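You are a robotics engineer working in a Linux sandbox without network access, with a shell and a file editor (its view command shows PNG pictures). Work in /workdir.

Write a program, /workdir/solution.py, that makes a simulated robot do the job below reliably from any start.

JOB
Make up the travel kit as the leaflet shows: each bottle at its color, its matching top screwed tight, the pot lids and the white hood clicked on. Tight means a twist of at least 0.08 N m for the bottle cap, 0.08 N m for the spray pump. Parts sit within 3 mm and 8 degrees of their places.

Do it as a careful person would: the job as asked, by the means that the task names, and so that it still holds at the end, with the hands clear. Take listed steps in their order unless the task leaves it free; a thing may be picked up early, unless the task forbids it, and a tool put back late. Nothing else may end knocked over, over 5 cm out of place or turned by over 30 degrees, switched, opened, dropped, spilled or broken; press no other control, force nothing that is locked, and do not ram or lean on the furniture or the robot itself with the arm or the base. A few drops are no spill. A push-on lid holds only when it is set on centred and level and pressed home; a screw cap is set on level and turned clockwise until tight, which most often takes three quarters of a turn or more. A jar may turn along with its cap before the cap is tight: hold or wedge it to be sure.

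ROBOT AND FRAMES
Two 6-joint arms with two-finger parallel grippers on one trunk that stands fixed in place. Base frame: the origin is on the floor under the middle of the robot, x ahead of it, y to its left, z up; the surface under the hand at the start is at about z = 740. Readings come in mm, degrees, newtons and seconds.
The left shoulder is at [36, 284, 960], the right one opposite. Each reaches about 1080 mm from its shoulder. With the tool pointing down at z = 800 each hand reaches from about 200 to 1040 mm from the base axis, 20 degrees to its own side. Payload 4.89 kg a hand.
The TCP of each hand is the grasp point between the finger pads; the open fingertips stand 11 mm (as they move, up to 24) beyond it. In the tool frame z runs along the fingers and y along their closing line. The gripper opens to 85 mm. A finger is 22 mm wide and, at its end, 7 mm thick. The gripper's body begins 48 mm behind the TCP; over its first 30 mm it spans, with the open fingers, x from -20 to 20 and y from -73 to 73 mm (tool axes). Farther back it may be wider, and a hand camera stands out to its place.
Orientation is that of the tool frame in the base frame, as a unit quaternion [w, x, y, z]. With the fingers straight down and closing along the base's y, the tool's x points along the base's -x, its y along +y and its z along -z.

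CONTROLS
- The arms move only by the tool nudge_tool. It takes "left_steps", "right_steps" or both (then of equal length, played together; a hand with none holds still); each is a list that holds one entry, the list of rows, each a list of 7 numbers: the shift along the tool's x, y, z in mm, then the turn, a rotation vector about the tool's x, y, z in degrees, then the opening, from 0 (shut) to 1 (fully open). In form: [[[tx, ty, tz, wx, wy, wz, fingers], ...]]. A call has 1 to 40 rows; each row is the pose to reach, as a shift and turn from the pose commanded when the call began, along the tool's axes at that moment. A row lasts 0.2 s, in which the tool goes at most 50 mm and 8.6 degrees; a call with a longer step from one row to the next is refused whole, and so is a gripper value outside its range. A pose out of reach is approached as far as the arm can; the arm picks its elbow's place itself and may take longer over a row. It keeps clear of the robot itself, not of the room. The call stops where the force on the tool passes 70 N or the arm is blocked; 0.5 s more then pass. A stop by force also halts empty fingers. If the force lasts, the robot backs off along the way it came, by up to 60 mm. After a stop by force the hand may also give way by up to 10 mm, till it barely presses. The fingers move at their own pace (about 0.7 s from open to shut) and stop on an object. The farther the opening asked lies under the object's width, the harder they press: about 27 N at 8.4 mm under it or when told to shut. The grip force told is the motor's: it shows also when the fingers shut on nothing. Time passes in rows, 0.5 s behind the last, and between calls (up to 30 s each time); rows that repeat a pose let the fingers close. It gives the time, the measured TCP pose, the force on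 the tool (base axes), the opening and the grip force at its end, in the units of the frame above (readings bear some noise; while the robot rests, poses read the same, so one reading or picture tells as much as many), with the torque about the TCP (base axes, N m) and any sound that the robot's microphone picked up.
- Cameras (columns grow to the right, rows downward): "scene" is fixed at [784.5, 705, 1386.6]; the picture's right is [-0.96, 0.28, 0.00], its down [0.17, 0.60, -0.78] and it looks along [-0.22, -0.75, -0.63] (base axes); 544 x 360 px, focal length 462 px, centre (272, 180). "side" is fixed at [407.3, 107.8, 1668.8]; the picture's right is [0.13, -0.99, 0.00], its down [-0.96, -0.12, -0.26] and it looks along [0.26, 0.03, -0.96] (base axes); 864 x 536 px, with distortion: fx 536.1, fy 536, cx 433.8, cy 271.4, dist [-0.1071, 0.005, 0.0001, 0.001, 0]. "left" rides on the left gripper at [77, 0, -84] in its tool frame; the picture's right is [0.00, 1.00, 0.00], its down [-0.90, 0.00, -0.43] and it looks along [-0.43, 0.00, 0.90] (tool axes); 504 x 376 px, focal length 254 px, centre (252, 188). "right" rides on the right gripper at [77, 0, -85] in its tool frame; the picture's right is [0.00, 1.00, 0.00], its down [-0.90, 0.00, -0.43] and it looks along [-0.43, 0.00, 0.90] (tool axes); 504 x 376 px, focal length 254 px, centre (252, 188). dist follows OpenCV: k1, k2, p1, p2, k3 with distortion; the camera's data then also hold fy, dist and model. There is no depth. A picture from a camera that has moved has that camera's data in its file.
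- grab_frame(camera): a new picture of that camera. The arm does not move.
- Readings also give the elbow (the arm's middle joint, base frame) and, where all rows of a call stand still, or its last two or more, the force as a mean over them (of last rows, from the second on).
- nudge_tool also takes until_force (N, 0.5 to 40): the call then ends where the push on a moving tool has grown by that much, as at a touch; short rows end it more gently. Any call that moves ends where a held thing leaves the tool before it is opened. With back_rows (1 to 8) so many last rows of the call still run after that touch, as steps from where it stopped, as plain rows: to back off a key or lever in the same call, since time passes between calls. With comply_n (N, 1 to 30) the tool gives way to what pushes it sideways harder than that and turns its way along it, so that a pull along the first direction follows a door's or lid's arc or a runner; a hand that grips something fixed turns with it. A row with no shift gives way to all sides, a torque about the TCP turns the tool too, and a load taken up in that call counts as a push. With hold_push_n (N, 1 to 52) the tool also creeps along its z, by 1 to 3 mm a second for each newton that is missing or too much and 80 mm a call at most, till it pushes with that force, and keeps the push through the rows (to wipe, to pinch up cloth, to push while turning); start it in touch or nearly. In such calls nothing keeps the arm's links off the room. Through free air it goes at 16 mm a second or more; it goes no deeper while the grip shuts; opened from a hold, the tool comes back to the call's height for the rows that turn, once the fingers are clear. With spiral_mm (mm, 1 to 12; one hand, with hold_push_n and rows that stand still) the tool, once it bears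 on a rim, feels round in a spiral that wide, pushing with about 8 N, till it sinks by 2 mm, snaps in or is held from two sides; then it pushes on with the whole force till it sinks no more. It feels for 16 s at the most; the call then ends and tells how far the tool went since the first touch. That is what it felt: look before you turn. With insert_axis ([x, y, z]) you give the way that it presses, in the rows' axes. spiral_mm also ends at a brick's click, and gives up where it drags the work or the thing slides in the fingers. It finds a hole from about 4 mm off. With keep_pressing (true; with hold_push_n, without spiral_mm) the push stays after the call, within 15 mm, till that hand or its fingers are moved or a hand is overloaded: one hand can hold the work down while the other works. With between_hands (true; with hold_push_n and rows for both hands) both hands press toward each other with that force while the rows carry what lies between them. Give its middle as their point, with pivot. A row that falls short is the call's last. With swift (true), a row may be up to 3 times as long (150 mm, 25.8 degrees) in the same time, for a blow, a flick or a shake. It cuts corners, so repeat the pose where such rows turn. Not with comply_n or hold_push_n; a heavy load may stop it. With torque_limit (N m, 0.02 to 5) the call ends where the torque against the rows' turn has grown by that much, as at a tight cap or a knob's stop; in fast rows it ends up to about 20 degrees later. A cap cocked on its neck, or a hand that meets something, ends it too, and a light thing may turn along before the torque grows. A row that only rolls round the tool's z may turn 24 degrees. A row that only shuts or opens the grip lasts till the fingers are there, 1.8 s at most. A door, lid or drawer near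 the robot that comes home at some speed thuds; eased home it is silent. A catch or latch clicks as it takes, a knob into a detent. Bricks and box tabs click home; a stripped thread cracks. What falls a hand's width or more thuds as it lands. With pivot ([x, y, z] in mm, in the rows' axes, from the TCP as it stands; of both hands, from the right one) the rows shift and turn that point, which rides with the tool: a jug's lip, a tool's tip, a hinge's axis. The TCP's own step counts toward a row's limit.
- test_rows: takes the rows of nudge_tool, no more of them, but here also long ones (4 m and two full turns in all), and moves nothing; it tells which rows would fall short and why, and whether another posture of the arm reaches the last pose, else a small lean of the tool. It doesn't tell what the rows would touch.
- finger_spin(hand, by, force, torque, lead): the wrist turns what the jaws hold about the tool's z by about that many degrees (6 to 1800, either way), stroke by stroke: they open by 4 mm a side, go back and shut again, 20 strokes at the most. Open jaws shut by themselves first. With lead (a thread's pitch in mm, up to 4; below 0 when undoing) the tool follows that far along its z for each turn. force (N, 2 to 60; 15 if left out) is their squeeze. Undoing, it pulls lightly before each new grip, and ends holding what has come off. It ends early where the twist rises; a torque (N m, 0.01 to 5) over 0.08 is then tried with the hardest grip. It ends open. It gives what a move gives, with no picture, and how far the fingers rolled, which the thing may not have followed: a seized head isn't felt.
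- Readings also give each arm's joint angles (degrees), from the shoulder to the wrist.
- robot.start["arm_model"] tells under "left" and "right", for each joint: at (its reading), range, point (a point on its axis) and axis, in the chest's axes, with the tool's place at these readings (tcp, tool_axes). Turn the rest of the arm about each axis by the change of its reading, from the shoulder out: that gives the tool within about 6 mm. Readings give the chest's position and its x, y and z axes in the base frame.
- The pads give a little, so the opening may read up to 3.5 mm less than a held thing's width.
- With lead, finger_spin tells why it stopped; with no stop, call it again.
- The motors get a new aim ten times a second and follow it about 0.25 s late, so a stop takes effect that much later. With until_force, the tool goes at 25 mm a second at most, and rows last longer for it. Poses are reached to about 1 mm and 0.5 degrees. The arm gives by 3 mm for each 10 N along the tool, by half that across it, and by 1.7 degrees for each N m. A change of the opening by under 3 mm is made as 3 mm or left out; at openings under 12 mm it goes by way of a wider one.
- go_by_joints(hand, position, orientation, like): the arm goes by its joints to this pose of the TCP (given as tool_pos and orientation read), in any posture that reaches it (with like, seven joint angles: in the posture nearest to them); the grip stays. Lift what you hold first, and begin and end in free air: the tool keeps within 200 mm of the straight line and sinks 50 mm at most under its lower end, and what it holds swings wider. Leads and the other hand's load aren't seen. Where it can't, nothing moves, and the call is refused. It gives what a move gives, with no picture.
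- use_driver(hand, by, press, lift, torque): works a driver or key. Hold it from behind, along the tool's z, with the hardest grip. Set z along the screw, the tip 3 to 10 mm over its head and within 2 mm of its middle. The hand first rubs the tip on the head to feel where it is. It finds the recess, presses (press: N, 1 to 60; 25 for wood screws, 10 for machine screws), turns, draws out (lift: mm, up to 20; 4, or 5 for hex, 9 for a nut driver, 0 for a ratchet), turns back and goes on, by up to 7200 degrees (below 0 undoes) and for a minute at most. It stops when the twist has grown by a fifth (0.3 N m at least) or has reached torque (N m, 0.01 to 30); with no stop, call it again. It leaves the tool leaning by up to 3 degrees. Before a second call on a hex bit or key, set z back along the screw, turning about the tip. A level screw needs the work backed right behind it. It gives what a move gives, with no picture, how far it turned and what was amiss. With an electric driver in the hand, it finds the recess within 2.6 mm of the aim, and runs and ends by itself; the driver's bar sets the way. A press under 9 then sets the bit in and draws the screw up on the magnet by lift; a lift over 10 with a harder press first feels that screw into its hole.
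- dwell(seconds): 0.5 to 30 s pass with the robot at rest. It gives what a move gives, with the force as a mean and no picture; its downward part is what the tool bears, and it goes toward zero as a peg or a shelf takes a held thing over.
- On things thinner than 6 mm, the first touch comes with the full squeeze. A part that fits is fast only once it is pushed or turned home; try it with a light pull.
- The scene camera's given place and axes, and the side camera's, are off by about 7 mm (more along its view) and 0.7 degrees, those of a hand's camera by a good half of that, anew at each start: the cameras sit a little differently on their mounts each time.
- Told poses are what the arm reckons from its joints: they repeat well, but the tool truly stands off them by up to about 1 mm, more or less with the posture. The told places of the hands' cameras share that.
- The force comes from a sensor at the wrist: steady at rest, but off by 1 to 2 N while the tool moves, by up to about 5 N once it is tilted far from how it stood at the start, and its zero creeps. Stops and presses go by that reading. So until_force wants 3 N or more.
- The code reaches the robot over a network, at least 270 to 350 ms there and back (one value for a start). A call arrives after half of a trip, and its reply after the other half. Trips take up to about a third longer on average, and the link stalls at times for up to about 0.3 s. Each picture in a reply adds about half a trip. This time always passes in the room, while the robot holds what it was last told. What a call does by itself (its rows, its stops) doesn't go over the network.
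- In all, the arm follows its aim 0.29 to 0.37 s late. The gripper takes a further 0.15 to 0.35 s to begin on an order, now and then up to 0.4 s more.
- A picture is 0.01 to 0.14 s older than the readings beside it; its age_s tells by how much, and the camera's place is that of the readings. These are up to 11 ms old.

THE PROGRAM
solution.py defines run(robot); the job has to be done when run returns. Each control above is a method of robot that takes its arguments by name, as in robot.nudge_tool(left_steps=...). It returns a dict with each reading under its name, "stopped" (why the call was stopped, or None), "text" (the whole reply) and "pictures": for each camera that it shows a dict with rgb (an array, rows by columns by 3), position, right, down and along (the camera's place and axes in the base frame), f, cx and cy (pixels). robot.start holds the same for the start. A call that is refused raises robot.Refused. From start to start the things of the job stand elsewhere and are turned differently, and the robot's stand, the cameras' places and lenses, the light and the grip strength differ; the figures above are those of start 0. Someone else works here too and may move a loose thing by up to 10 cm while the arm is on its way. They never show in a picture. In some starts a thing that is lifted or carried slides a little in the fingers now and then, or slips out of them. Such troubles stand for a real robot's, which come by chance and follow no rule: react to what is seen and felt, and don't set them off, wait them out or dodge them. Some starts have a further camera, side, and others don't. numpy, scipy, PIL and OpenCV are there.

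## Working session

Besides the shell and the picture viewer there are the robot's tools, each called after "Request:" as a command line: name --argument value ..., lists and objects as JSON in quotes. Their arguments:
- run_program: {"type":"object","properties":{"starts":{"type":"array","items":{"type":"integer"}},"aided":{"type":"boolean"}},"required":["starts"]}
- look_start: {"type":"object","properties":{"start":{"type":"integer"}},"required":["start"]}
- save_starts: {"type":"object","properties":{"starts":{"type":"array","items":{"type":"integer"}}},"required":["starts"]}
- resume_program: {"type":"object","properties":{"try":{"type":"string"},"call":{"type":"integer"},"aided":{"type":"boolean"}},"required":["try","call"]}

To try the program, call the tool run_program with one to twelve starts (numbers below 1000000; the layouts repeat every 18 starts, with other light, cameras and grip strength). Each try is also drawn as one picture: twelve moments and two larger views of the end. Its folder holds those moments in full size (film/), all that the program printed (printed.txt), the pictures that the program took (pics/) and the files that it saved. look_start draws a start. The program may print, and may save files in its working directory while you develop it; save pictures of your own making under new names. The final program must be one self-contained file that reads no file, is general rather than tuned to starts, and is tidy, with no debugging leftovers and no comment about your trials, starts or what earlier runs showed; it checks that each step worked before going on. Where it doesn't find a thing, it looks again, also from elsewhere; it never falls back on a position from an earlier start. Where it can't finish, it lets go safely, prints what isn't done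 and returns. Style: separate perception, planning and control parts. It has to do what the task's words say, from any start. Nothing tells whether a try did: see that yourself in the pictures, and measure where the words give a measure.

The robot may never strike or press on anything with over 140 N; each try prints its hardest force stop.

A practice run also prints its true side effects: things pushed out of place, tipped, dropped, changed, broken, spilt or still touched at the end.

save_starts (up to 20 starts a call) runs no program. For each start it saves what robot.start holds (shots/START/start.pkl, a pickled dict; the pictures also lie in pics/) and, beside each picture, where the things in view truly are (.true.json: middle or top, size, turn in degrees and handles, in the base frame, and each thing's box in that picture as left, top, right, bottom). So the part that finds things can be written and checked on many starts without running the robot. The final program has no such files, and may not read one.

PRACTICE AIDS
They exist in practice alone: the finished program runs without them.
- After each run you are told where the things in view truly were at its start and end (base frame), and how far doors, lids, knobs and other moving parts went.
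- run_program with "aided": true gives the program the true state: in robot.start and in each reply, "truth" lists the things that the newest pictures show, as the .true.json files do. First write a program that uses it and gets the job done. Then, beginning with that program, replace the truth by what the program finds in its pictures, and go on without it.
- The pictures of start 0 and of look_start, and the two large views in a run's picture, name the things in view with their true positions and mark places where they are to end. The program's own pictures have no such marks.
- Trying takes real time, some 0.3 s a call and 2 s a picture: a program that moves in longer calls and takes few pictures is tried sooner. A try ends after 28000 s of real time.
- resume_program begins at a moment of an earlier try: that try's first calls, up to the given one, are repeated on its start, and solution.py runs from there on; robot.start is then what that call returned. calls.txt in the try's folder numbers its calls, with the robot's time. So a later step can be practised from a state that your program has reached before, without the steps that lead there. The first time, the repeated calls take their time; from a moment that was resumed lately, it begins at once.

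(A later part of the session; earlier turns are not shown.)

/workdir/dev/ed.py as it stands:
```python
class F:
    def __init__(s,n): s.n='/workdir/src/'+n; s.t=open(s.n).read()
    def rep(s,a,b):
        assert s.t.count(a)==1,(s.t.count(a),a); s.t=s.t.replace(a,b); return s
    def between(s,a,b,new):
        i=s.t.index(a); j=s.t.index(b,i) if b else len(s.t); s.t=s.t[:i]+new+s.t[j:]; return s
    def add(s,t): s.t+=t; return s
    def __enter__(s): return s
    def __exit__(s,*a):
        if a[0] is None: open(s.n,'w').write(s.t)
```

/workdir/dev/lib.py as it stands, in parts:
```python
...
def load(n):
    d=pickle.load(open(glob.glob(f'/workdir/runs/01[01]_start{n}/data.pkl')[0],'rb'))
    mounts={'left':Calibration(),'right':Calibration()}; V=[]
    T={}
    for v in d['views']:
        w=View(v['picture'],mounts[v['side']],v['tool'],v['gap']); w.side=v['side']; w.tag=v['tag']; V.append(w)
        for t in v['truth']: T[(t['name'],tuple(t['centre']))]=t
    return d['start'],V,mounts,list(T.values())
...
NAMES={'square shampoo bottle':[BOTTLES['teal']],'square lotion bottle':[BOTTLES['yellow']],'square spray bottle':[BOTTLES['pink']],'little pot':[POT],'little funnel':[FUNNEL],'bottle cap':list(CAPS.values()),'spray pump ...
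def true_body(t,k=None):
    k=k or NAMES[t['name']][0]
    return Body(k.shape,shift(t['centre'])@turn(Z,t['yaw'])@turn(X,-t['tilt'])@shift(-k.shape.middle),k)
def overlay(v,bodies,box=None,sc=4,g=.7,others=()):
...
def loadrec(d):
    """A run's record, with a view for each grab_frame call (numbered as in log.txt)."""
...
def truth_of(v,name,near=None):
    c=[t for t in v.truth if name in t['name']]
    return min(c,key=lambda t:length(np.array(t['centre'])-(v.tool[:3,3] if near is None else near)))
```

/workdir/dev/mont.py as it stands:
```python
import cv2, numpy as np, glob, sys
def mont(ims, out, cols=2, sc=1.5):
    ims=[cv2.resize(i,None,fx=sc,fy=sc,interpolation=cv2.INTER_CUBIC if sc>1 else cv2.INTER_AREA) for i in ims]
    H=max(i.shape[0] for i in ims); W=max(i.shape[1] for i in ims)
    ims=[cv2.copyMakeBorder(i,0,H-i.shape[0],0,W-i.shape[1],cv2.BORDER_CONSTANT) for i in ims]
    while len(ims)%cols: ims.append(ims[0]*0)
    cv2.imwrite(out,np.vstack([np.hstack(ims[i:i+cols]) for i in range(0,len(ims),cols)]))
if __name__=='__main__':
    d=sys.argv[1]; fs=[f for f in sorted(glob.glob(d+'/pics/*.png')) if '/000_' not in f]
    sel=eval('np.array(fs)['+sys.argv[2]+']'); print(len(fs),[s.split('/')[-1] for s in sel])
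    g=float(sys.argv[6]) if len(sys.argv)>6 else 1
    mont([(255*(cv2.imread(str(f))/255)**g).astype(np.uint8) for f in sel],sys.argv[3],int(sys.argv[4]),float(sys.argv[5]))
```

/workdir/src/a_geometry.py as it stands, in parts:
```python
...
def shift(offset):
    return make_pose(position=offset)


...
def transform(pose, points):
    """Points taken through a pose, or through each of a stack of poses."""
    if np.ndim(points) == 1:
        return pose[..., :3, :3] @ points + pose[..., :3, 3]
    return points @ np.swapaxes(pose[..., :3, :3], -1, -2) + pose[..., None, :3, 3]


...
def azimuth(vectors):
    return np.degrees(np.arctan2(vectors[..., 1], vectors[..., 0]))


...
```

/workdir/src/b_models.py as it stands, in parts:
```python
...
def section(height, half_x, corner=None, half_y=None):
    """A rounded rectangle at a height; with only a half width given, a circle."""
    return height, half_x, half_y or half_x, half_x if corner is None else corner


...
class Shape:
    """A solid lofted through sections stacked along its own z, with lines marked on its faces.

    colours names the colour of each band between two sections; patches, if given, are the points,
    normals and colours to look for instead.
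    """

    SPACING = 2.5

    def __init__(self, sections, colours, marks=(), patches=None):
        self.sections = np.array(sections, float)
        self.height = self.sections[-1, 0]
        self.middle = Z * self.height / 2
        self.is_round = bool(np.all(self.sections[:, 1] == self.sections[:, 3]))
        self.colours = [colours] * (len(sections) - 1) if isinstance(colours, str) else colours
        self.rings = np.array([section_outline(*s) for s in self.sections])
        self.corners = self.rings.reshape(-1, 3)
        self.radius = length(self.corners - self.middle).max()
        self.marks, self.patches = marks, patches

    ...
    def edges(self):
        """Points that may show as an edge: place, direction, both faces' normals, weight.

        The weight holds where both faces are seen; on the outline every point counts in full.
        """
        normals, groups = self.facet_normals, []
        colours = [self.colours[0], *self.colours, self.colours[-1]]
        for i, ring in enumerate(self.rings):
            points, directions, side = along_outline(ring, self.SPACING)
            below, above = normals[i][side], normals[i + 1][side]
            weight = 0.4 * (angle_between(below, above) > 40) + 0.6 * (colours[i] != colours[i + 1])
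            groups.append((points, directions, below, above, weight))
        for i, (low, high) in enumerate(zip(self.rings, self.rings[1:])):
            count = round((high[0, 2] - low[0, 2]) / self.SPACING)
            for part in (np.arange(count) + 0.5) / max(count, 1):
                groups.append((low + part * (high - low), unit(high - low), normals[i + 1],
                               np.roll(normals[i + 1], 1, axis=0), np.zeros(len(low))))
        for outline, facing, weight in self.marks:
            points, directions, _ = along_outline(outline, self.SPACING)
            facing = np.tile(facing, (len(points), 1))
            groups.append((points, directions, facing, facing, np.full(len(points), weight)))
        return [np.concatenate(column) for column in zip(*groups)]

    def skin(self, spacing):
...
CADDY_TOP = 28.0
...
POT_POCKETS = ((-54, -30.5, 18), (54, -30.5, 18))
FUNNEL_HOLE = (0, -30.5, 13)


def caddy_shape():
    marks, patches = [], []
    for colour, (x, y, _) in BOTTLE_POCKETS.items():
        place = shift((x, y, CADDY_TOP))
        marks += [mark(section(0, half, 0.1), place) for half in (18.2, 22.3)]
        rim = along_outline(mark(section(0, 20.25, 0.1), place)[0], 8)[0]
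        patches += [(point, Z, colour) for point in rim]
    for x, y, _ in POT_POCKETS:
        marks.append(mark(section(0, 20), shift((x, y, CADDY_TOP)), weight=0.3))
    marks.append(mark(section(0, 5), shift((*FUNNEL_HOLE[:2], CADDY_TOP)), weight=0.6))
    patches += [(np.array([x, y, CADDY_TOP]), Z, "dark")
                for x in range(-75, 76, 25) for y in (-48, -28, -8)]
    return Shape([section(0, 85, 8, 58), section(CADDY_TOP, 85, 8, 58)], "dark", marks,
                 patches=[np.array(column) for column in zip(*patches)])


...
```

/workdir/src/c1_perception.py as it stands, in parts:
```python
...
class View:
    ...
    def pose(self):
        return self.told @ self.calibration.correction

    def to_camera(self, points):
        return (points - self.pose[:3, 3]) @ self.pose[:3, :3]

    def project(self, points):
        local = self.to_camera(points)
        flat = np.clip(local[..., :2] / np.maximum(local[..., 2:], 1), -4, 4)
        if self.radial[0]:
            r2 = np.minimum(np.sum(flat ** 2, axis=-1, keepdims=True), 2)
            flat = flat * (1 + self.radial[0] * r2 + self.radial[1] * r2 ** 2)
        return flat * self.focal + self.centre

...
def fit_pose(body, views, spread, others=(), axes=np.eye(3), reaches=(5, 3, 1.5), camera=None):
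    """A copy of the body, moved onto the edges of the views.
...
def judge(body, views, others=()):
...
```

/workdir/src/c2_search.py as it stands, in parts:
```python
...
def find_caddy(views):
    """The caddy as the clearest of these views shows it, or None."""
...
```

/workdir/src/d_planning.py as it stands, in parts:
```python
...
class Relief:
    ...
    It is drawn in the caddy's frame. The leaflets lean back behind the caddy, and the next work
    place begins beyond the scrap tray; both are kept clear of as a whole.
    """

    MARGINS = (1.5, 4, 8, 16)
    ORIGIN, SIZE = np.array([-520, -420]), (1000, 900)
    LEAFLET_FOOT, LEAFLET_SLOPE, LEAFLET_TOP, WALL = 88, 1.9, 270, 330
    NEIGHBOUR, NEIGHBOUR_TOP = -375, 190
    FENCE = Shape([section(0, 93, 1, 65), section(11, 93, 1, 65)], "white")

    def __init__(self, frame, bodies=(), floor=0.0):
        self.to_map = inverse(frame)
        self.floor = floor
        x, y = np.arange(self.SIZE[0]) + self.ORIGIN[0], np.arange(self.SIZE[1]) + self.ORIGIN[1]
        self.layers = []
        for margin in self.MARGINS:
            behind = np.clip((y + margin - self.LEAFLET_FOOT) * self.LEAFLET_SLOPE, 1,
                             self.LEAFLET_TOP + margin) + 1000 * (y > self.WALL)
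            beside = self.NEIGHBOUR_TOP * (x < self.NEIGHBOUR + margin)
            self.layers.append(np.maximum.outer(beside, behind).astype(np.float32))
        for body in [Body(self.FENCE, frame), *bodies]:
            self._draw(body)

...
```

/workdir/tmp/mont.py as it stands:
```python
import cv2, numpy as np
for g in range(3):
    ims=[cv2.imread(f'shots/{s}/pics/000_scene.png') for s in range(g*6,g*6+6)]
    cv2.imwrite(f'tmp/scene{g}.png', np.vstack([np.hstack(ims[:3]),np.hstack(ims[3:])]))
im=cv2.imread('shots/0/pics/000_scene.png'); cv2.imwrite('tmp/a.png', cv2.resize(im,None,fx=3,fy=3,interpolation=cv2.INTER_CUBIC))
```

```bash
cd /workdir; grep -A22 -m1 "PLAN pot 0" runs/014_start1/log.txt | cut -c1-180 | sed 's/array//g'; echo; grep -B12 -A6 -m1 "SETBACK" runs/014_start5/log.txt | cut -c1-400| sed 's/array//g'; echo;  grep -B12 -A3 -m1 "SETBACK" runs/014_start3/log.txt | cut -c1-200| sed 's/array//g'; grep -m1 survey runs/014_start4/log.txt
```

```text
[195 616] PLAN pot 0.1s direct cost 0.5 arm 0 open 52 lean/yaw [(0, -163), (0, 130)] z 35.5
[197 621]   track pot True e0.75 c0.86 s0.8 d [0.6 0.4 0. ] err [ 1.2 -0.2 -0.4] tilt 0
[199 626]   feel 5 False above goal [-0.4 -0.  -0.7] F [0.7 0.7 0.8]
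[200 626]   track pot True e0.68 c0.66 s0.8 d [0.4 0.  0. ] err [ 1.5 -0.1 -0.4] tilt 0
[201 630]   grip True 36.8 42.7
[202 630]   track pot True e0.65 c0.69 s0.5 d [0.6 0.1 0. ] err [ 1.4 -0.1 -0.4] tilt 0
[202 630]   inhand e0.68 c0.69 s0.5 (([ 1. , -0.1, -1.1]), ([0. , 1.3, 0. ]), 'err [ 1.4 -0.1 -0.4] tilt 0', 'err [ 0.5 -0.5  0.7] tilt 0')
[204 634]   inhand e0.73 c0.92 s0.5 (([-0.1,  0.4,  0.2]), ([ 0. , -0.7, -0. ]), 'err [ 0.4 -0.9  0. ] tilt 0', 'err [ 0.8 -0.8 -0.2] tilt 0')
[204 634]   carried err [ 1.1 -1.6 -1.1] tilt 0
[204 634]   caddy e0.61 c0.62 s0.6 d [ 1.3 -0.8 -0. ] yaw -135.64
[207 640]   feel 4 True above goal [ 0.2 -0.  14.1] F [ 0.5 -1.1  0.5]
[208 648]     nudge_tool ['the left tool went since the first touch: [-3.5, -1.5, 0.3]', 'stopped in row 3 (left hand): it sank and bears again, or is held from two sides; the comm
[208 648]   seek 3.5 z 792.4
[211 651]   track pot True e0.81 c0.94 s0.7 d [-3.4  0.   1.4] err [ 0.2 -0.4  1. ] tilt 0
[211 651] SETBACK the pot sits 3.7 mm off its place
[227 687] survey 1s 6 3 pot lid [ 110. -190.    6.] t0 0.93; pot lid [  38. -130.    6.] t0 0.85; funnel [-199.  -99.   22.] t0 0.73; pot [-171. -190.   13.] t0 0.77 MISSING []
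[228 687]   track pot True e0.79 c0.78 s0.7 d [ 0.3 -0.3  2.2] err [ 0.3 -0.4  2.4] tilt 0
[228 687] SETBACK the pot sits 4.3 mm off its place
[247 735] survey 1s 6 3 pot lid [ 111. -190.    6.] t0 0.92; pot lid [  38. -131.    6.] t0 0.85; funnel [-199.  -99.   22.] t0 0.74; pot [-171. -190.   13.] t0 0.76 MISSING []
[248 735]   track pot True e0.79 c0.79 s0.7 d [ 0.2 -0.8  2.3] err [ 0.4 -0.8  2.7] tilt 0
[248 735] SETBACK the pot sits 4.6 mm off its place
[267 783] survey 1s 6 3 pot lid [ 111. -191.    6.] t0 0.91; pot lid [  38. -131.    6.] t0 0.85; funnel [-199.  -99.   22.] t0 0.74; pot [-171. -190.   13.] t0 0.74 MISSING []
[268 783]   track pot True e0.80 c0.79 s0.7 d [ 0.1 -0.4  1.4] err [ 0.3 -0.4  1.9] tilt 0

[13 31] cal 1 e0.81 c0.99 s6.0 [577.7  30.  740. ] [-6.8 -2.2  5.9]
[27 67] cal 0 e0.85 c0.99 s6.0 [577.3  29.9 739.5] [ 1.7  1.5 -1.5]
[39 88] survey 18s 6 3 teal bottle [-217.   64.   39.] t0 0.67; yellow bottle [-129.  -39.   39.] t0 0.67; pink bottle [-119.   39.   39.] t0 0.67; teal cap [ 186. -142.    8.] t0 0.85; yellow cap [   1. -129.    8.] t0 0.83; pot lid [140. -35.   6.] t0 0.91; pot lid [ 103. -137.    6.] t0 0.86; funnel [-198.   -4.   22.] t0 0.74; pot [-186. -186.   13.] t0 0.76; pot [-120. -107.   13.] t0 0.72; h
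[55 142] survey 1s 12 3 teal bottle [-217.   64.   39.] t0 0.67; yellow bottle [-129.  -39.   39.] t0 0.69; pink bottle [-119.   39.   39.] t0 0.67; teal cap [ 186. -142.    8.] t0 0.86; yellow cap [   1. -129.    8.] t0 0.82; pot lid [140. -35.   6.] t0 0.91; pot lid [ 103. -137.    6.] t0 0.84; funnel [-199.   -4.   22.] t0 0.76; pot [-186. -186.   13.] t0 0.73; pot [-120. -107.   13.] t0 0.72; 
[55 142] PLAN teal bottle 0.0s direct cost 0.4 arm 0 open 49 lean/yaw [(0, 139), (0, -135)] z 65.3
[57 147]   track teal bottle True e0.70 c0.87 s0.9 d [ 0.5 -0.5 -0. ] err [ 0.7 -0.3 -0.5] tilt 0
[59 153]   feel 5 False above goal [-0.3 -0.1 -0.1] F [0.1 0.9 0. ]
[60 153]   track teal bottle True e0.70 c0.89 s0.9 d [ 0.6 -0.4 -0. ] err [ 1.3 -0.7 -0.5] tilt 0
[61 155]   grip True 34.0 30.6
[62 155]   track teal bottle True e0.74 c0.90 s0.7 d [ 0.8 -0.2 -0. ] err [ 1.3 -0.5 -0.5] tilt 0
[62 155]   inhand e0.76 c0.90 s0.7 (([-0.1,  0.1,  0.1]), ([0. , 0.1, 0. ]), 'err [ 1.3 -0.5 -0.5] tilt 0', 'err [ 1.4 -0.4 -0.6] tilt 0')
[63 158]     nudge_tool ['stopped in row 8 (left hand): the held thing left the tool; the commanded pose is now the measured one']
[63 158] SETBACK stopped in row 8 (left hand): the held thing left the tool
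[77 183] survey 3s 6 3 yellow bottle [-129.  -39.   39.] t0 0.69; pink bottle [-119.   39.   39.] t0 0.66; teal cap [ 186. -142.    8.] t0 0.83; yellow cap [   1. -129.    8.] t0 0.84; pot lid [140. -35.   6.] t0 0.90; pot lid [ 103. -137.    6.] t0 0.86; funnel [-199.   -4.   22.] t0 0.75; pot [-186. -186.   13.] t0 0.77; pot [-120. -107.   14.] t0 0.73; hood [125.  70.  12.] t0 0.75; spray pump 
[77 183] SETBACK the teal bottle cannot be taken as it lies
[90 209] survey 1s 6 3 yellow bottle [-129.  -39.   39.] t0 0.70; pink bottle [-119.   39.   39.] t0 0.67; teal cap [ 186. -142.    8.] t0 0.87; yellow cap [   1. -129.    9.] t0 0.85; pot lid [140. -35.   6.] t0 0.91; pot lid [ 103. -137.    6.] t0 0.84; funnel [-199.   -4.   22.] t0 0.75; pot [-186. -186.   13.] t0 0.79; pot [-120. -107.   14.] t0 0.75; hood [125.  70.  12.] t0 0.78; spray pump 
[90 209] SETBACK the teal bottle cannot be taken as it lies
[103 232] survey 1s 6 3 yellow bottle [-129.  -39.   39.] t0 0.69; pink bottle [-119.   39.   39.] t0 0.65; teal cap [ 186. -142.    8.] t0 0.87; yellow cap [   1. -129.    9.] t0 0.84; pot lid [140. -35.   6.] t0 0.91; pot lid [ 103. -137.    6.] t0 0.84; funnel [-199.   -4.   22.] t0 0.74; pot [-186. -186.   13.] t0 0.77; pot [-120. -107.   14.] t0 0.74; hood [125.  70.  12.] t0 0.76; spray pump
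[103 232] SETBACK the teal bottle cannot be taken as it lies

[172 510]   feel 4 True above goal [ 0.4  0.2 12.3] F [0.1 1.  2.1]
[176 517]   track spray pump True e0.60 c0.91 s0.6 d [-0.3  0.1  2.6] err [-0.2 -0.6  1.3] tilt 0
[178 522]   feel 5 False above goal [-0.   0.1 -0.7] F [-0.4  1.1  0.9]
[179 522]   track spray pump True e0.64 c0.97 s0.6 d [ 0.7 -0.3 -0.5] err [ 0.5 -0.8  0.8] tilt 0
[180 524]   grip True 26.9 40.1
[181 526]   feel 4 True above goal [-0.   0.2  1.9] F [-0.2  1.   1.5]
[182 588]     finger_spin ['fingers rolled: 733.0', 'strokes: 7', 'stopped: the twist at the wrist rose to the torque asked for']
[185 592]   track spray pump True e0.60 c0.90 s0.6 d [-1.4  0.6  2. ] err [ 0.1 -0.3  2. ] tilt 0
[185 592] PLAN hood 0.1s direct cost 0.6 arm 1 open 39 lean/yaw [(0, -88), (0, 140)] z 30.1
[187 596]   track hood True e0.51 c0.97 s1.0 d [ 0.5  0.7 -0. ] err [ 0.6  0.8 -0.2] tilt 0
[189 601]   feel 5 False above goal [ 0.5 -0.1  0.6] F [-0.1  0.9  1.1]
[190 601]   track hood False e0.04 c0.00 s1.0 d [0. 0. 0.] err [69.6  1.8 -0.2] tilt 0
[190 601] SETBACK the hood is not where it was
[203 627]   track hood False e0.02 c0.00 s3.0 d [0. 0. 0.] err [69.6  1.8 -0.2] tilt 0
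[203 627] survey 2s 6 3 pot lid [  46. -118.    6.] t0 0.84; pot lid [147. -98.   6.] t0 0.82; funnel [-290.  -98.   22.] t0 0.71; pot [ -61. -180.   13.] t0 0.65; pot [ -44. -117.   14.] t0 0.67; hoo
[203 627] PLAN hood 0.0s direct cost 0.7 arm 1 open 39 lean/yaw [(0, -139), (0, 140)] z 30.1
[39 89] survey 19s 6 3 teal bottle [-209.   29.   39.] t0 0.58; yellow bottle [-130.  -59.   39.] t0 0.60; pink bottle [-123.   46.   39.] t0 0.66; teal cap [  89. -126.    8.] t0 0.83; yellow cap [  -3. -114.    8.] t0 0.81; pot lid [125. -64.   6.] t0 0.90; pot lid [ 163. -153.    6.] t0 0.85; funnel [-280. -123.   22.] t0 0.67; spray pump [152.  51.  13.] t90 0.70; pot [-192. -121.   13.] t0 0.69; pot [-105. -149.   13.] t0 0.66; hood [178.  -9.  12.] t0 0.73 MISSING []
```

View /workdir/runs/014_start5/film.png

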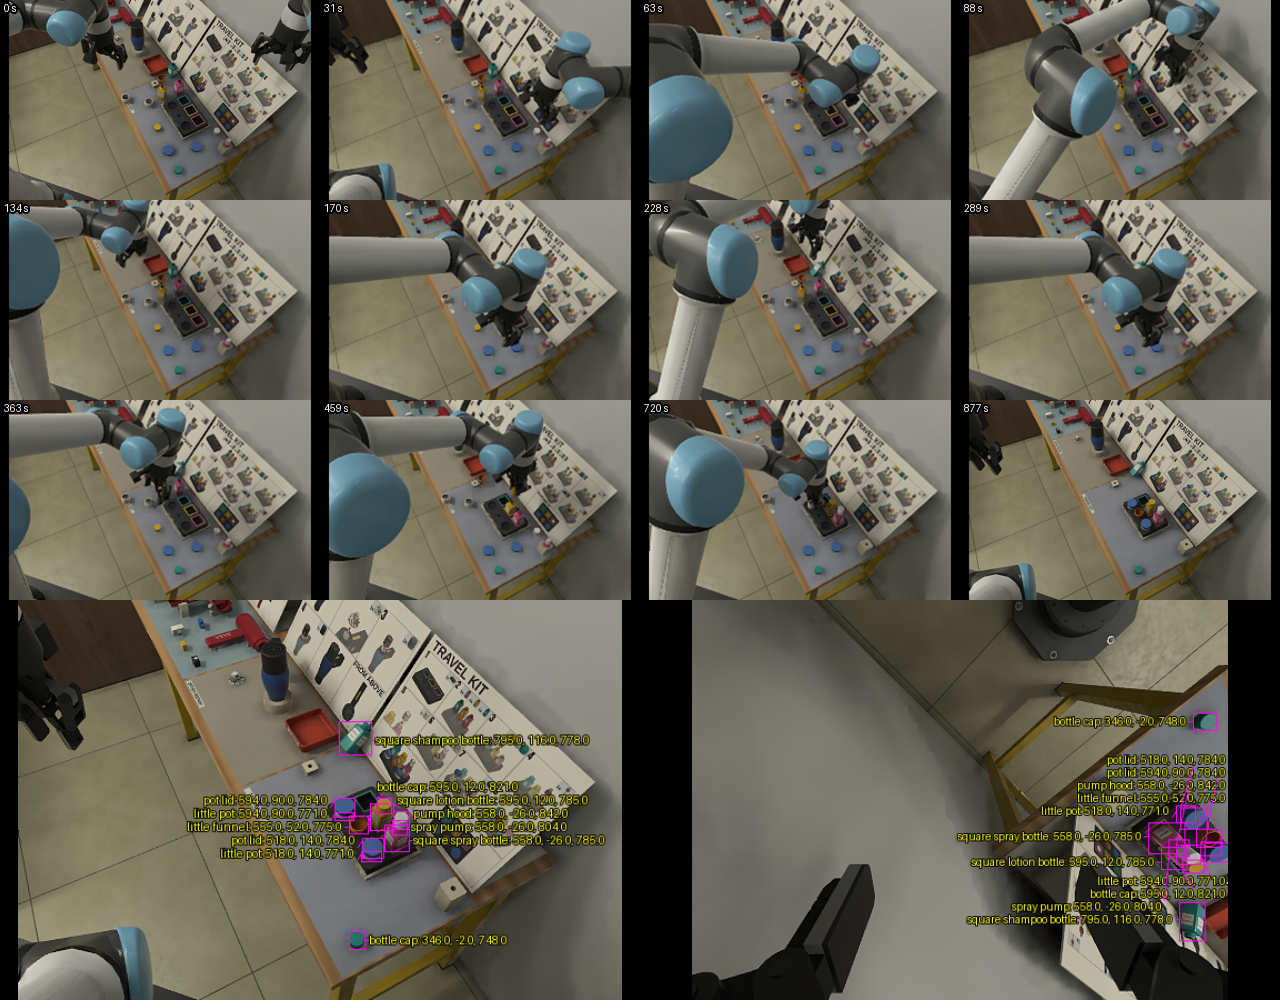

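```bash
cd /workdir; cat > /tmp/a.py <<'EOF'
exec(open('/workdir/dev/lib.py').read())
st,rec,V,C=loadrec('014_start1')
ims=[]
for n in (204,211):
    v=V[n]; O=[true_body(t) for t in v.truth if t['name'] in NAMES]
    f=fit_pose(C,[v],(1.5,1.5,.02,.01,.01,.4),O); print(n,f.pose[:3,3],C.pose[:3,3],azimuth(f.pose[:3,0]),truth_of(v,'caddy'))
    im=overlay(v,[f],None,3,.6,O); ims.append(im[100:800,150:1400])
cv2.imwrite('/workdir/tmp/o.png',np.vstack(ims))
EOF
python3 /tmp/a.py; grep -h " caddy" runs/014_start1/log.txt
```

```text
204 [720.37 -42.04 739.25] [719.46 -41.7  739.26] -135.6082011284668 {'name': 'kit caddy', 'centre': [719.0, -42.0, 754.0], 'size': [170.0, 116.0, 28.0], 'yaw': -135.0, 'tilt': 0, 'foot_top_z': [740.0, 768.0]}
211 [718.66 -42.04 739.25] [719.46 -41.7  739.26] -135.006362907838 {'name': 'kit caddy', 'centre': [718.0, -42.0, 754.0], 'size': [170.0, 116.0, 28.0], 'yaw': -135.0, 'tilt': 0, 'foot_top_z': [740.0, 768.0]}
[54 148]   caddy e0.87 c0.99 s1.0 d [-0.3 -0.4  0. ] yaw -135.01
[72 185]   caddy e0.66 c0.79 s0.9 d [ 0.2  0.8 -0. ] yaw -135.25
[90 225]   caddy e0.50 c0.56 s0.7 d [ 0.1 -0.5 -0. ] yaw -135.50
[107 262]   caddy e0.86 c0.94 s0.7 d [-1.   0.3 -0. ] yaw -135.02
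[132 368]   caddy e0.82 c0.98 s0.7 d [ 0.3  0.  -0. ] yaw -135.28
[157 476]   caddy e0.80 c0.94 s0.4 d [ 0.9 -0.1  0. ] yaw -135.61
[182 588]   caddy e0.81 c0.95 s0.7 d [-0.6  0.3  0. ] yaw -135.48
[204 634]   caddy e0.61 c0.62 s0.6 d [ 1.3 -0.8 -0. ] yaw -135.64
[400 1104]   caddy e0.51 c0.58 s0.6 d [-0.9 -0.7 -0. ] yaw -134.63
[415 1134]   caddy e0.53 c0.65 s0.6 d [-0.1  0.1 -0. ] yaw -134.56
[438 1197]   caddy e0.64 c0.67 s0.6 d [-0.1  0.6 -0. ] yaw -135.01
```

View /workdir/tmp/o.png

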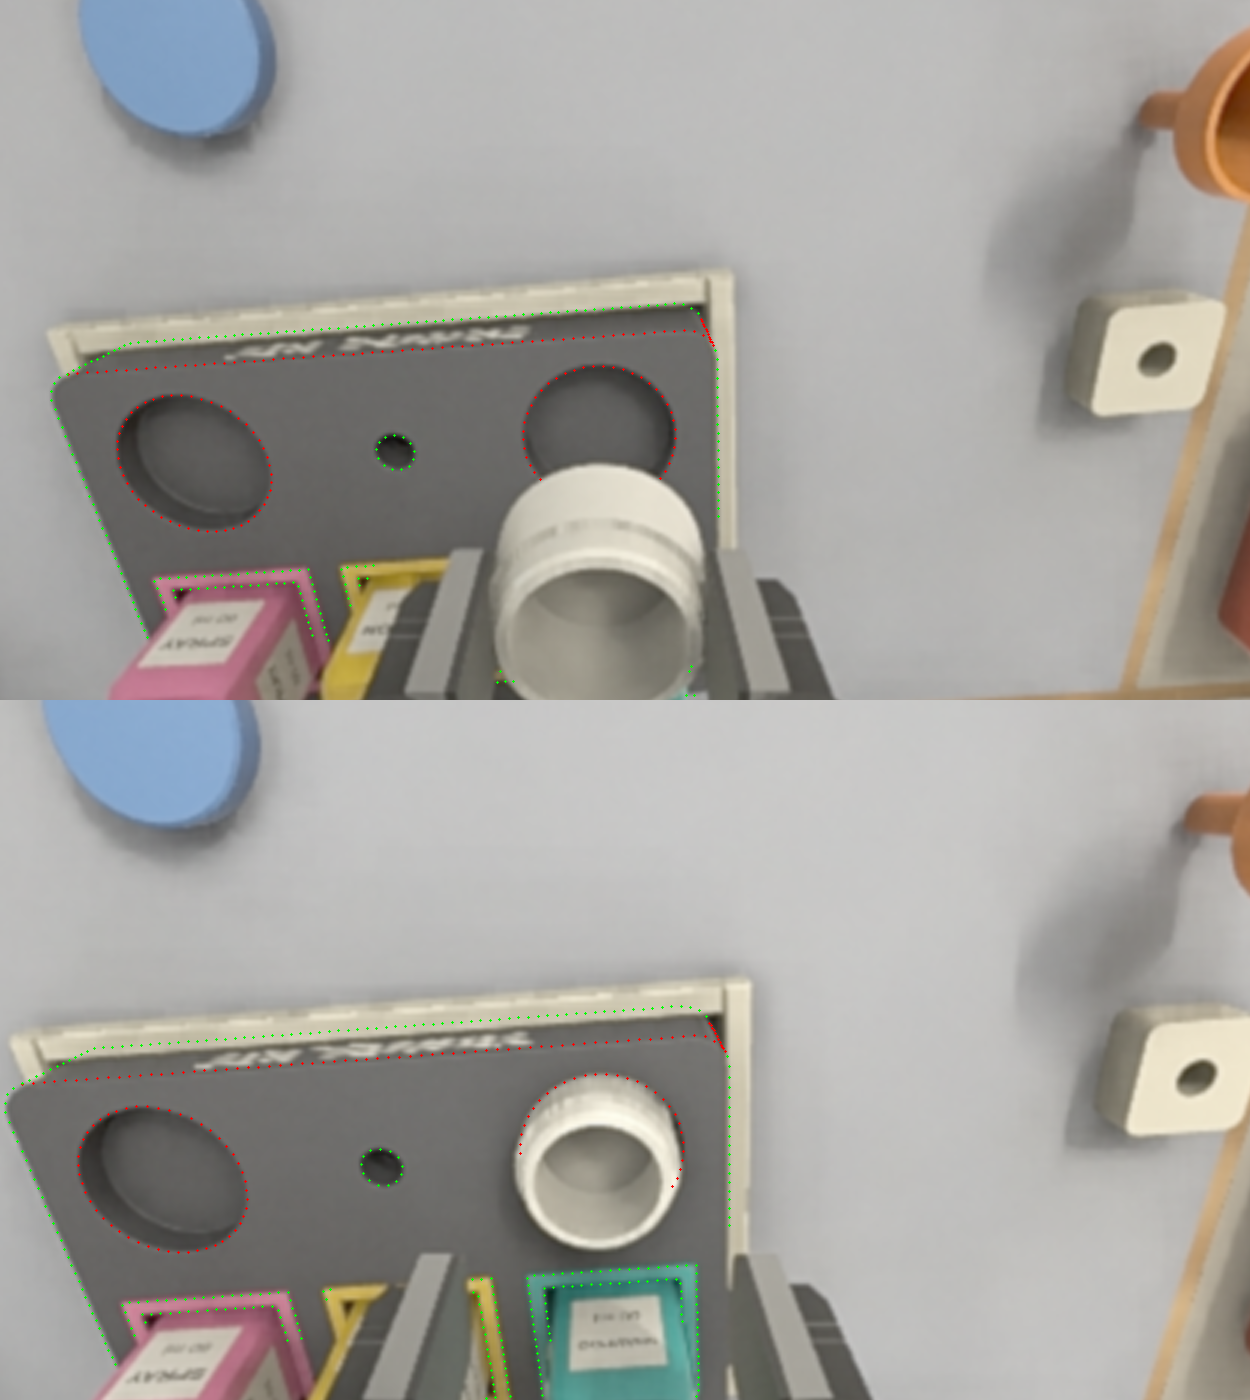

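```bash
cd /workdir; cat > /tmp/e.py <<'EOF'
import sys; sys.path.insert(0,'/workdir/dev')
from ed import F
with F('b_models.py') as f:
    f.rep('''    normals and colours to look for instead.
''','''    normals and colours to look for instead. What is lower than sunk does not show.
''')
    f.rep('marks=(), patches=None):','marks=(), patches=None, sunk=0.0):')
    f.rep('self.marks, self.patches = marks, patches','self.marks, self.patches, self.sunk = marks, patches, sunk')
    f.rep('''            groups.append((points, directions, facing, facing, np.full(len(points), weight)))
        return [np.concatenate(column) for column in zip(*groups)]''','''            groups.append((points, directions, facing, facing, np.full(len(points), weight)))
        columns = [np.concatenate(column) for column in zip(*groups)]
        return [column[columns[0][:, 2] >= self.sunk] for column in columns]''')
    f.rep('''shift((x, y, CADDY_TOP)), weight=0.3))''','''shift((x, y, CADDY_TOP)), weight=0.6))''')
    f.rep('''patches=[np.array(column) for column in zip(*patches)])''','''[np.array(column) for column in zip(*patches)], sunk=FENCE.height + 4)''')
    f.rep('''FUNNEL_HOLE = (0, -30.5, 13)
''','''FUNNEL_HOLE = (0, -30.5, 13)
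FENCE = Shape([section(0, 93, 1, 65), section(11, 93, 1, 65)], "white")
''')
with F('d_planning.py') as f:
    f.rep('''    FENCE = Shape([section(0, 93, 1, 65), section(11, 93, 1, 65)], "white")
''','')
    f.rep('self.FENCE','FENCE')
EOF
python3 /tmp/e.py; cat > /tmp/a.py <<'EOF'
exec(open('/workdir/dev/lib.py').read())
import re
for run in ('014_start1','014_start3','014_start4'):
    st,rec,V,C=loadrec(run)
    for h in ('right','left'):
        vs=[v for v in V.values() if v.side==h][:6]; cal=vs[0].calibration; cal.correction=np.eye(4)
        C=fit_pose(find_caddy(vs[:1]),vs,(8,8,8,.01,.01,3),camera=cal,reaches=(16,12,8,5,3,1.5))
        print(run,h,C.pose[:3,3],'%.2f'%azimuth(C.pose[:3,0]),'%.2f'%judge(C,vs).edges,cal.correction[:3,3],truth_of(vs[0],'caddy')['centre'])
    for n in [int(m) for m in re.findall(r'\[(\d+) \d+\]   caddy',open(f'/workdir/runs/{run}/log.txt').read())]:
        v=V[n]; O=[true_body(t) for t in v.truth if t['name'] in NAMES]
        f=fit_pose(C,[v],(1.5,1.5,.01,.01,.01,.3),O); 
        try: t=truth_of(v,'caddy')['centre']
        except: t=None
        print('  ',n,v.side,f.pose[:2,3],'%.2f'%azimuth(f.pose[:3,0]),'%.2f'%judge(f,[v],O).edges,t)
st,rec,V,C=loadrec('014_start5')
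print([truth_of(V[n],'shampoo') for n in (77,)])
EOF
python3 /tmp/a.py; grep -m3 survey runs/014_start5/log.txt | cut -c380-
```

```text
014_start1 right [719.39 -41.67 740.47] -134.93 0.85 [ 3.22 -1.5  -4.29] [719.0, -42.0, 754.0]
014_start1 left [719.48 -41.72 739.36] -135.04 0.88 [ 1.71  2.05 -5.43] [719.0, -42.0, 754.0]
   54 left [719.21 -42.14] -135.05 0.93 [719.0, -42.0, 754.0]
   72 left [719.26 -41.32] -135.22 0.82 [718.0, -41.0, 754.0]
   90 left [719.11 -41.92] -135.29 0.78 [718.0, -42.0, 754.0]
   107 left [718.44 -41.51] -134.98 0.86 [718.0, -42.0, 754.0]
   132 left [718.75 -41.51] -135.33 0.83 [719.0, -42.0, 754.0]
   157 left [719.53 -41.51] -135.61 0.81 [719.0, -42.0, 754.0]
   182 left [719.02 -41.25] -135.43 0.81 [719.0, -42.0, 754.0]
   204 left [719.98 -41.64] -135.49 0.83 [719.0, -42.0, 754.0]
   400 left [718.65 -41.94] -134.92 0.81 [718.0, -42.0, 754.0]
   415 left [718.78 -42.1 ] -134.80 0.79 [718.0, -42.0, 754.0]
   438 left [719.02 -41.88] -135.07 0.80 [718.0, -42.0, 754.0]
014_start3 right [ 647.61 -112.03  740.47] -134.89 0.84 [1.   1.   0.34] [648.0, -112.0, 754.0]
014_start3 left [ 648.   -112.51  739.98] -134.99 0.85 [-0.87 -2.79 -1.34] [648.0, -112.0, 754.0]
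   68 right [ 647.35 -112.09] -134.87 0.87 [648.0, -112.0, 754.0]
   84 right [ 647.36 -111.96] -135.47 0.76 [648.0, -113.0, 754.0]
   100 right [ 647.11 -112.18] -135.24 0.78 [647.0, -113.0, 754.0]
   117 right [ 646.69 -111.83] -134.92 0.83 [648.0, -112.0, 754.0]
   144 right [ 647.24 -112.1 ] -135.26 0.79 [648.0, -113.0, 754.0]
   169 right [ 647.33 -111.66] -135.38 0.79 [648.0, -113.0, 754.0]
   212 right [ 647.27 -111.47] -135.28 0.82 [648.0, -113.0, 754.0]
   236 right [ 647.85 -112.69] -135.33 0.81 [648.0, -113.0, 754.0]
   377 right [ 647.21 -112.05] -134.72 0.79 [648.0, -112.0, 754.0]
   408 right [ 647.76 -111.03] -134.79 0.76 [648.0, -111.0, 754.0]
   432 left [ 648.18 -111.46] -135.00 0.78 [648.0, -111.0, 754.0]
014_start4 right [577.07 -42.15 739.81] -135.04 0.86 [-1.71  6.79  0.03] [578.0, -42.0, 754.0]
014_start4 left [576.81 -41.71 739.4 ] -135.03 0.82 [-0.34 -1.88 -7.89] [578.0, -42.0, 754.0]
   49 left [576.8  -41.62] -135.09 0.78 [578.0, -42.0, 754.0]
   67 left [577.39 -42.09] -135.45 0.79 [578.0, -42.0, 754.0]
   84 left [577.63 -42.44] -135.56 0.74 [578.0, -42.0, 754.0]
   100 left [576.76 -43.1 ] -135.00 0.77 [578.0, -43.0, 754.0]
   127 left [576.1 -41.2] -135.36 0.76 [578.0, -42.0, 754.0]
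   271 left [576.67 -41.62] -135.51 0.79 [578.0, -42.0, 754.0]
   286 left [576.7  -41.67] -135.43 0.73 [578.0, -42.0, 754.0]
   301 left [576.85 -41.51] -135.46 0.80 [578.0, -42.0, 754.0]
   323 left [577.   -41.78] -135.42 0.68 [578.0, -42.0, 754.0]
   345 left [577.   -41.62] -135.41 0.71 [578.0, -42.0, 754.0]
[{'name': 'square shampoo bottle', 'centre': [795.0, 116.0, 778.0], 'size': [34.0, 34.0, 78.0], 'yaw': -132.0, 'tilt': 46, 'foot_top_z': [739.0, 817.0]}]
07.   13.] t0 0.72; hood [125.  70.  12.] t0 0.74 MISSING ['spray pump']
107.   13.] t0 0.72; hood [125.  70.  12.] t0 0.73; spray pump [198.  51.  48.] t0 0.74 MISSING []
 t0 0.75; spray pump [198.  51.  48.] t0 0.76; teal bottle [-218.   94.   35.] t54 0.47 MISSING []
```

```bash
cd /workdir; cat > /tmp/a.py <<'EOF'
exec(open('/workdir/dev/lib.py').read())
st,rec,V,C=loadrec('014_start5')
ks=list(V); print(ks[:40])
ims=[]
def line(im,v,a,b,sc,col):
    p=v.project(transform(C.pose,np.linspace(a,b,40))); z=v.to_camera(transform(C.pose,np.linspace(a,b,40)))[:,2]
    for q in p[z>20]: cv2.circle(im,tuple(((q+.5)*sc).astype(int).tolist()),1,col,-1)
for n in (ks[0],ks[2],ks[4],ks[18],ks[22],75):
    v=V[n]; im=overlay(v,[],None,1.3,.8)
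    for x in (-210,210): line(im,v,(x,101,0),(x,101+135,265),1.3,(0,0,255))
    line(im,v,(-210,101,0),(210,101,0),1.3,(0,0,255)); line(im,v,(-210,236,265),(210,236,265),1.3,(0,0,255))
    ims.append(im)
cv2.imwrite('/workdir/tmp/o.png',np.vstack([np.hstack(ims[i:i+2]) for i in (0,2,4)]))
EOF
python3 /tmp/a.py
```

```text
[3, 5, 7, 9, 11, 13, 17, 19, 21, 23, 25, 27, 29, 31, 33, 35, 37, 39, 41, 44, 47, 49, 52, 55, 57, 60, 62, 67, 69, 71, 73, 75, 77, 80, 82, 84, 86, 88, 90, 93]
```

View /workdir/tmp/o.png

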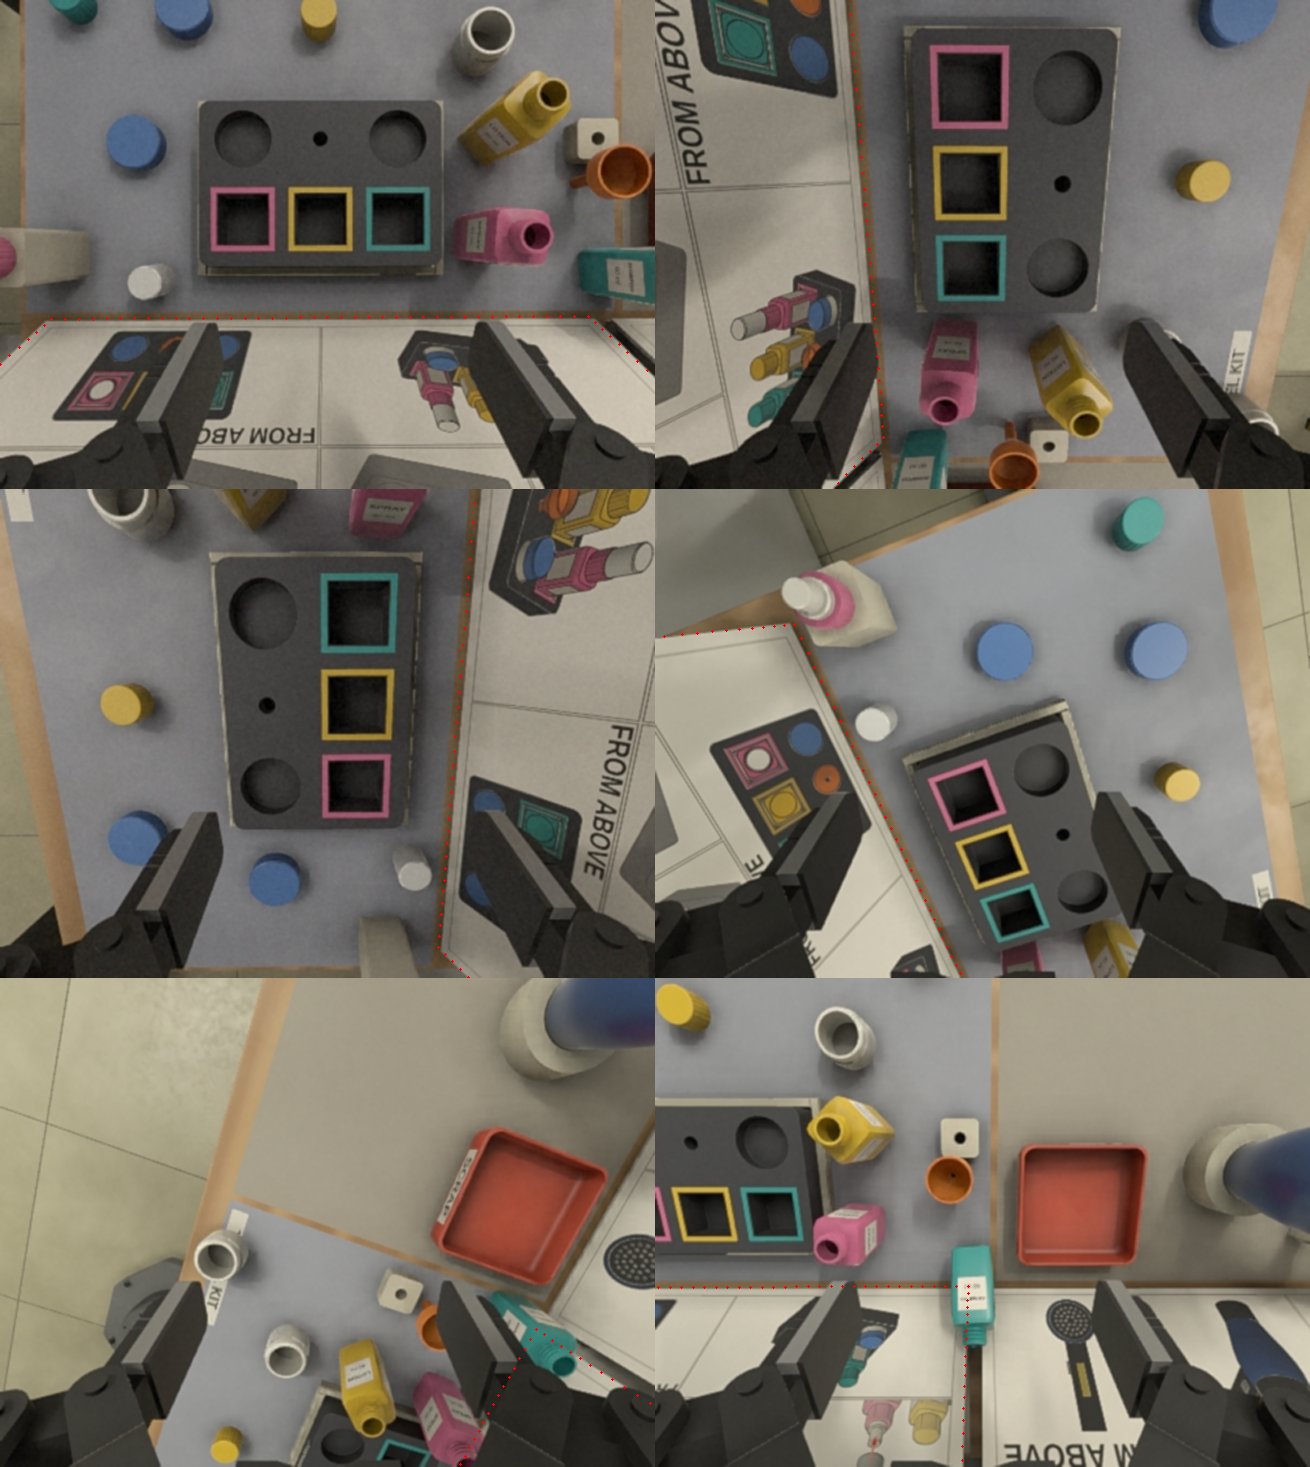

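```bash
cd /workdir; ls shots | tr '\n' ' '; ls shots/12 shots/12/pics 2>/dev/null; ls dev /tmp/*.py | tr '\n' ' '; cat > /tmp/a.py <<'EOF'
exec(open('/workdir/dev/lib.py').read())
import json
for n in range(18):
    T={}
    for f in glob.glob(f'/workdir/shots/{n}/pics/*.true.json')+glob.glob(f'/workdir/shots/{n+18}/pics/*.true.json'):
        d=json.load(open(f)); d=d if isinstance(d,list) else d.get('things',d)
        for t in d: T[(t['name'],tuple(t['centre']))]=t
    p=[t for t in T.values() if t['name']=='spray pump']; c=[t for t in T.values() if t['name']=='kit caddy']
    print(n,sum(t['name'] in NAMES for t in T.values()),c and c[0]['centre'],p and (p[0]['centre'],p[0]['yaw'],p[0]['tilt']))
EOF
python3 /tmp/a.py
```

```text
0 1 10 11 12 13 14 15 16 17 2 3 4 5 6 7 8 9 shots/12:
pics
start.pkl

shots/12/pics:
000_left.json
000_left.png
000_left.true.json
000_right.json
000_right.png
000_right.true.json
000_scene.json
000_scene.png
000_scene.true.json
000_side.json
000_side.png
000_side.true.json
/tmp/a.py /tmp/e.py /tmp/ins.py /tmp/t1.py /tmp/t2.py /tmp/t3.py /tmp/t4.py /tmp/t5.py /tmp/t6.py /tmp/t7.py  dev: base.py build.py dims.py e2.py e3.py e4.py e5.py e6.py e7.py ed.py hook.py lib.py m1.py m2.py m3.py m4.py mont.py rec1.py 0 12 [684.0, -6.0, 754.0] ([619.0, 137.0, 753.0], -151.0, 90)
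1 12 [719.0, -42.0, 754.0] ([512.0, -67.0, 753.0], -40.0, 90)
2 12 [684.0, 64.0, 754.0] ([554.0, 206.0, 753.0], 141.0, 90)
3 12 [648.0, -112.0, 754.0] ([544.0, -288.0, 788.0], -135.0, 0)
4 12 [578.0, -42.0, 754.0] ([506.0, -185.0, 753.0], -164.0, 90)
5 12 [] ([473.0, -146.0, 788.0], -135.0, 0)
6 12 [719.0, -42.0, 754.0] ([614.0, -217.0, 788.0], -135.0, 0)
7 12 [684.0, -77.0, 754.0] ([579.0, -252.0, 788.0], -135.0, 0)
8 12 [719.0, -112.0, 754.0] ([597.0, -27.0, 753.0], 141.0, 90)
9 12 [684.0, -6.0, 754.0] ([566.0, -62.0, 753.0], 179.0, 90)
10 12 [613.0, -77.0, 754.0] ([502.0, -188.0, 753.0], -134.0, 90)
11 12 [] ([579.0, -323.0, 788.0], -135.0, 0)
12 12 [684.0, -148.0, 754.0] ([618.0, -242.0, 753.0], -119.0, 90)
13 12 [] ([346.0, -110.0, 753.0], 169.0, 90)
14 12 [] ([510.0, 145.0, 753.0], 146.0, 90)
15 12 [648.0, -112.0, 754.0] ([604.0, -31.0, 753.0], -70.0, 90)
16 12 [] ([460.0, -159.0, 753.0], -68.0, 90)
17 12 [] ([411.0, -100.0, 753.0], -52.0, 90)
```

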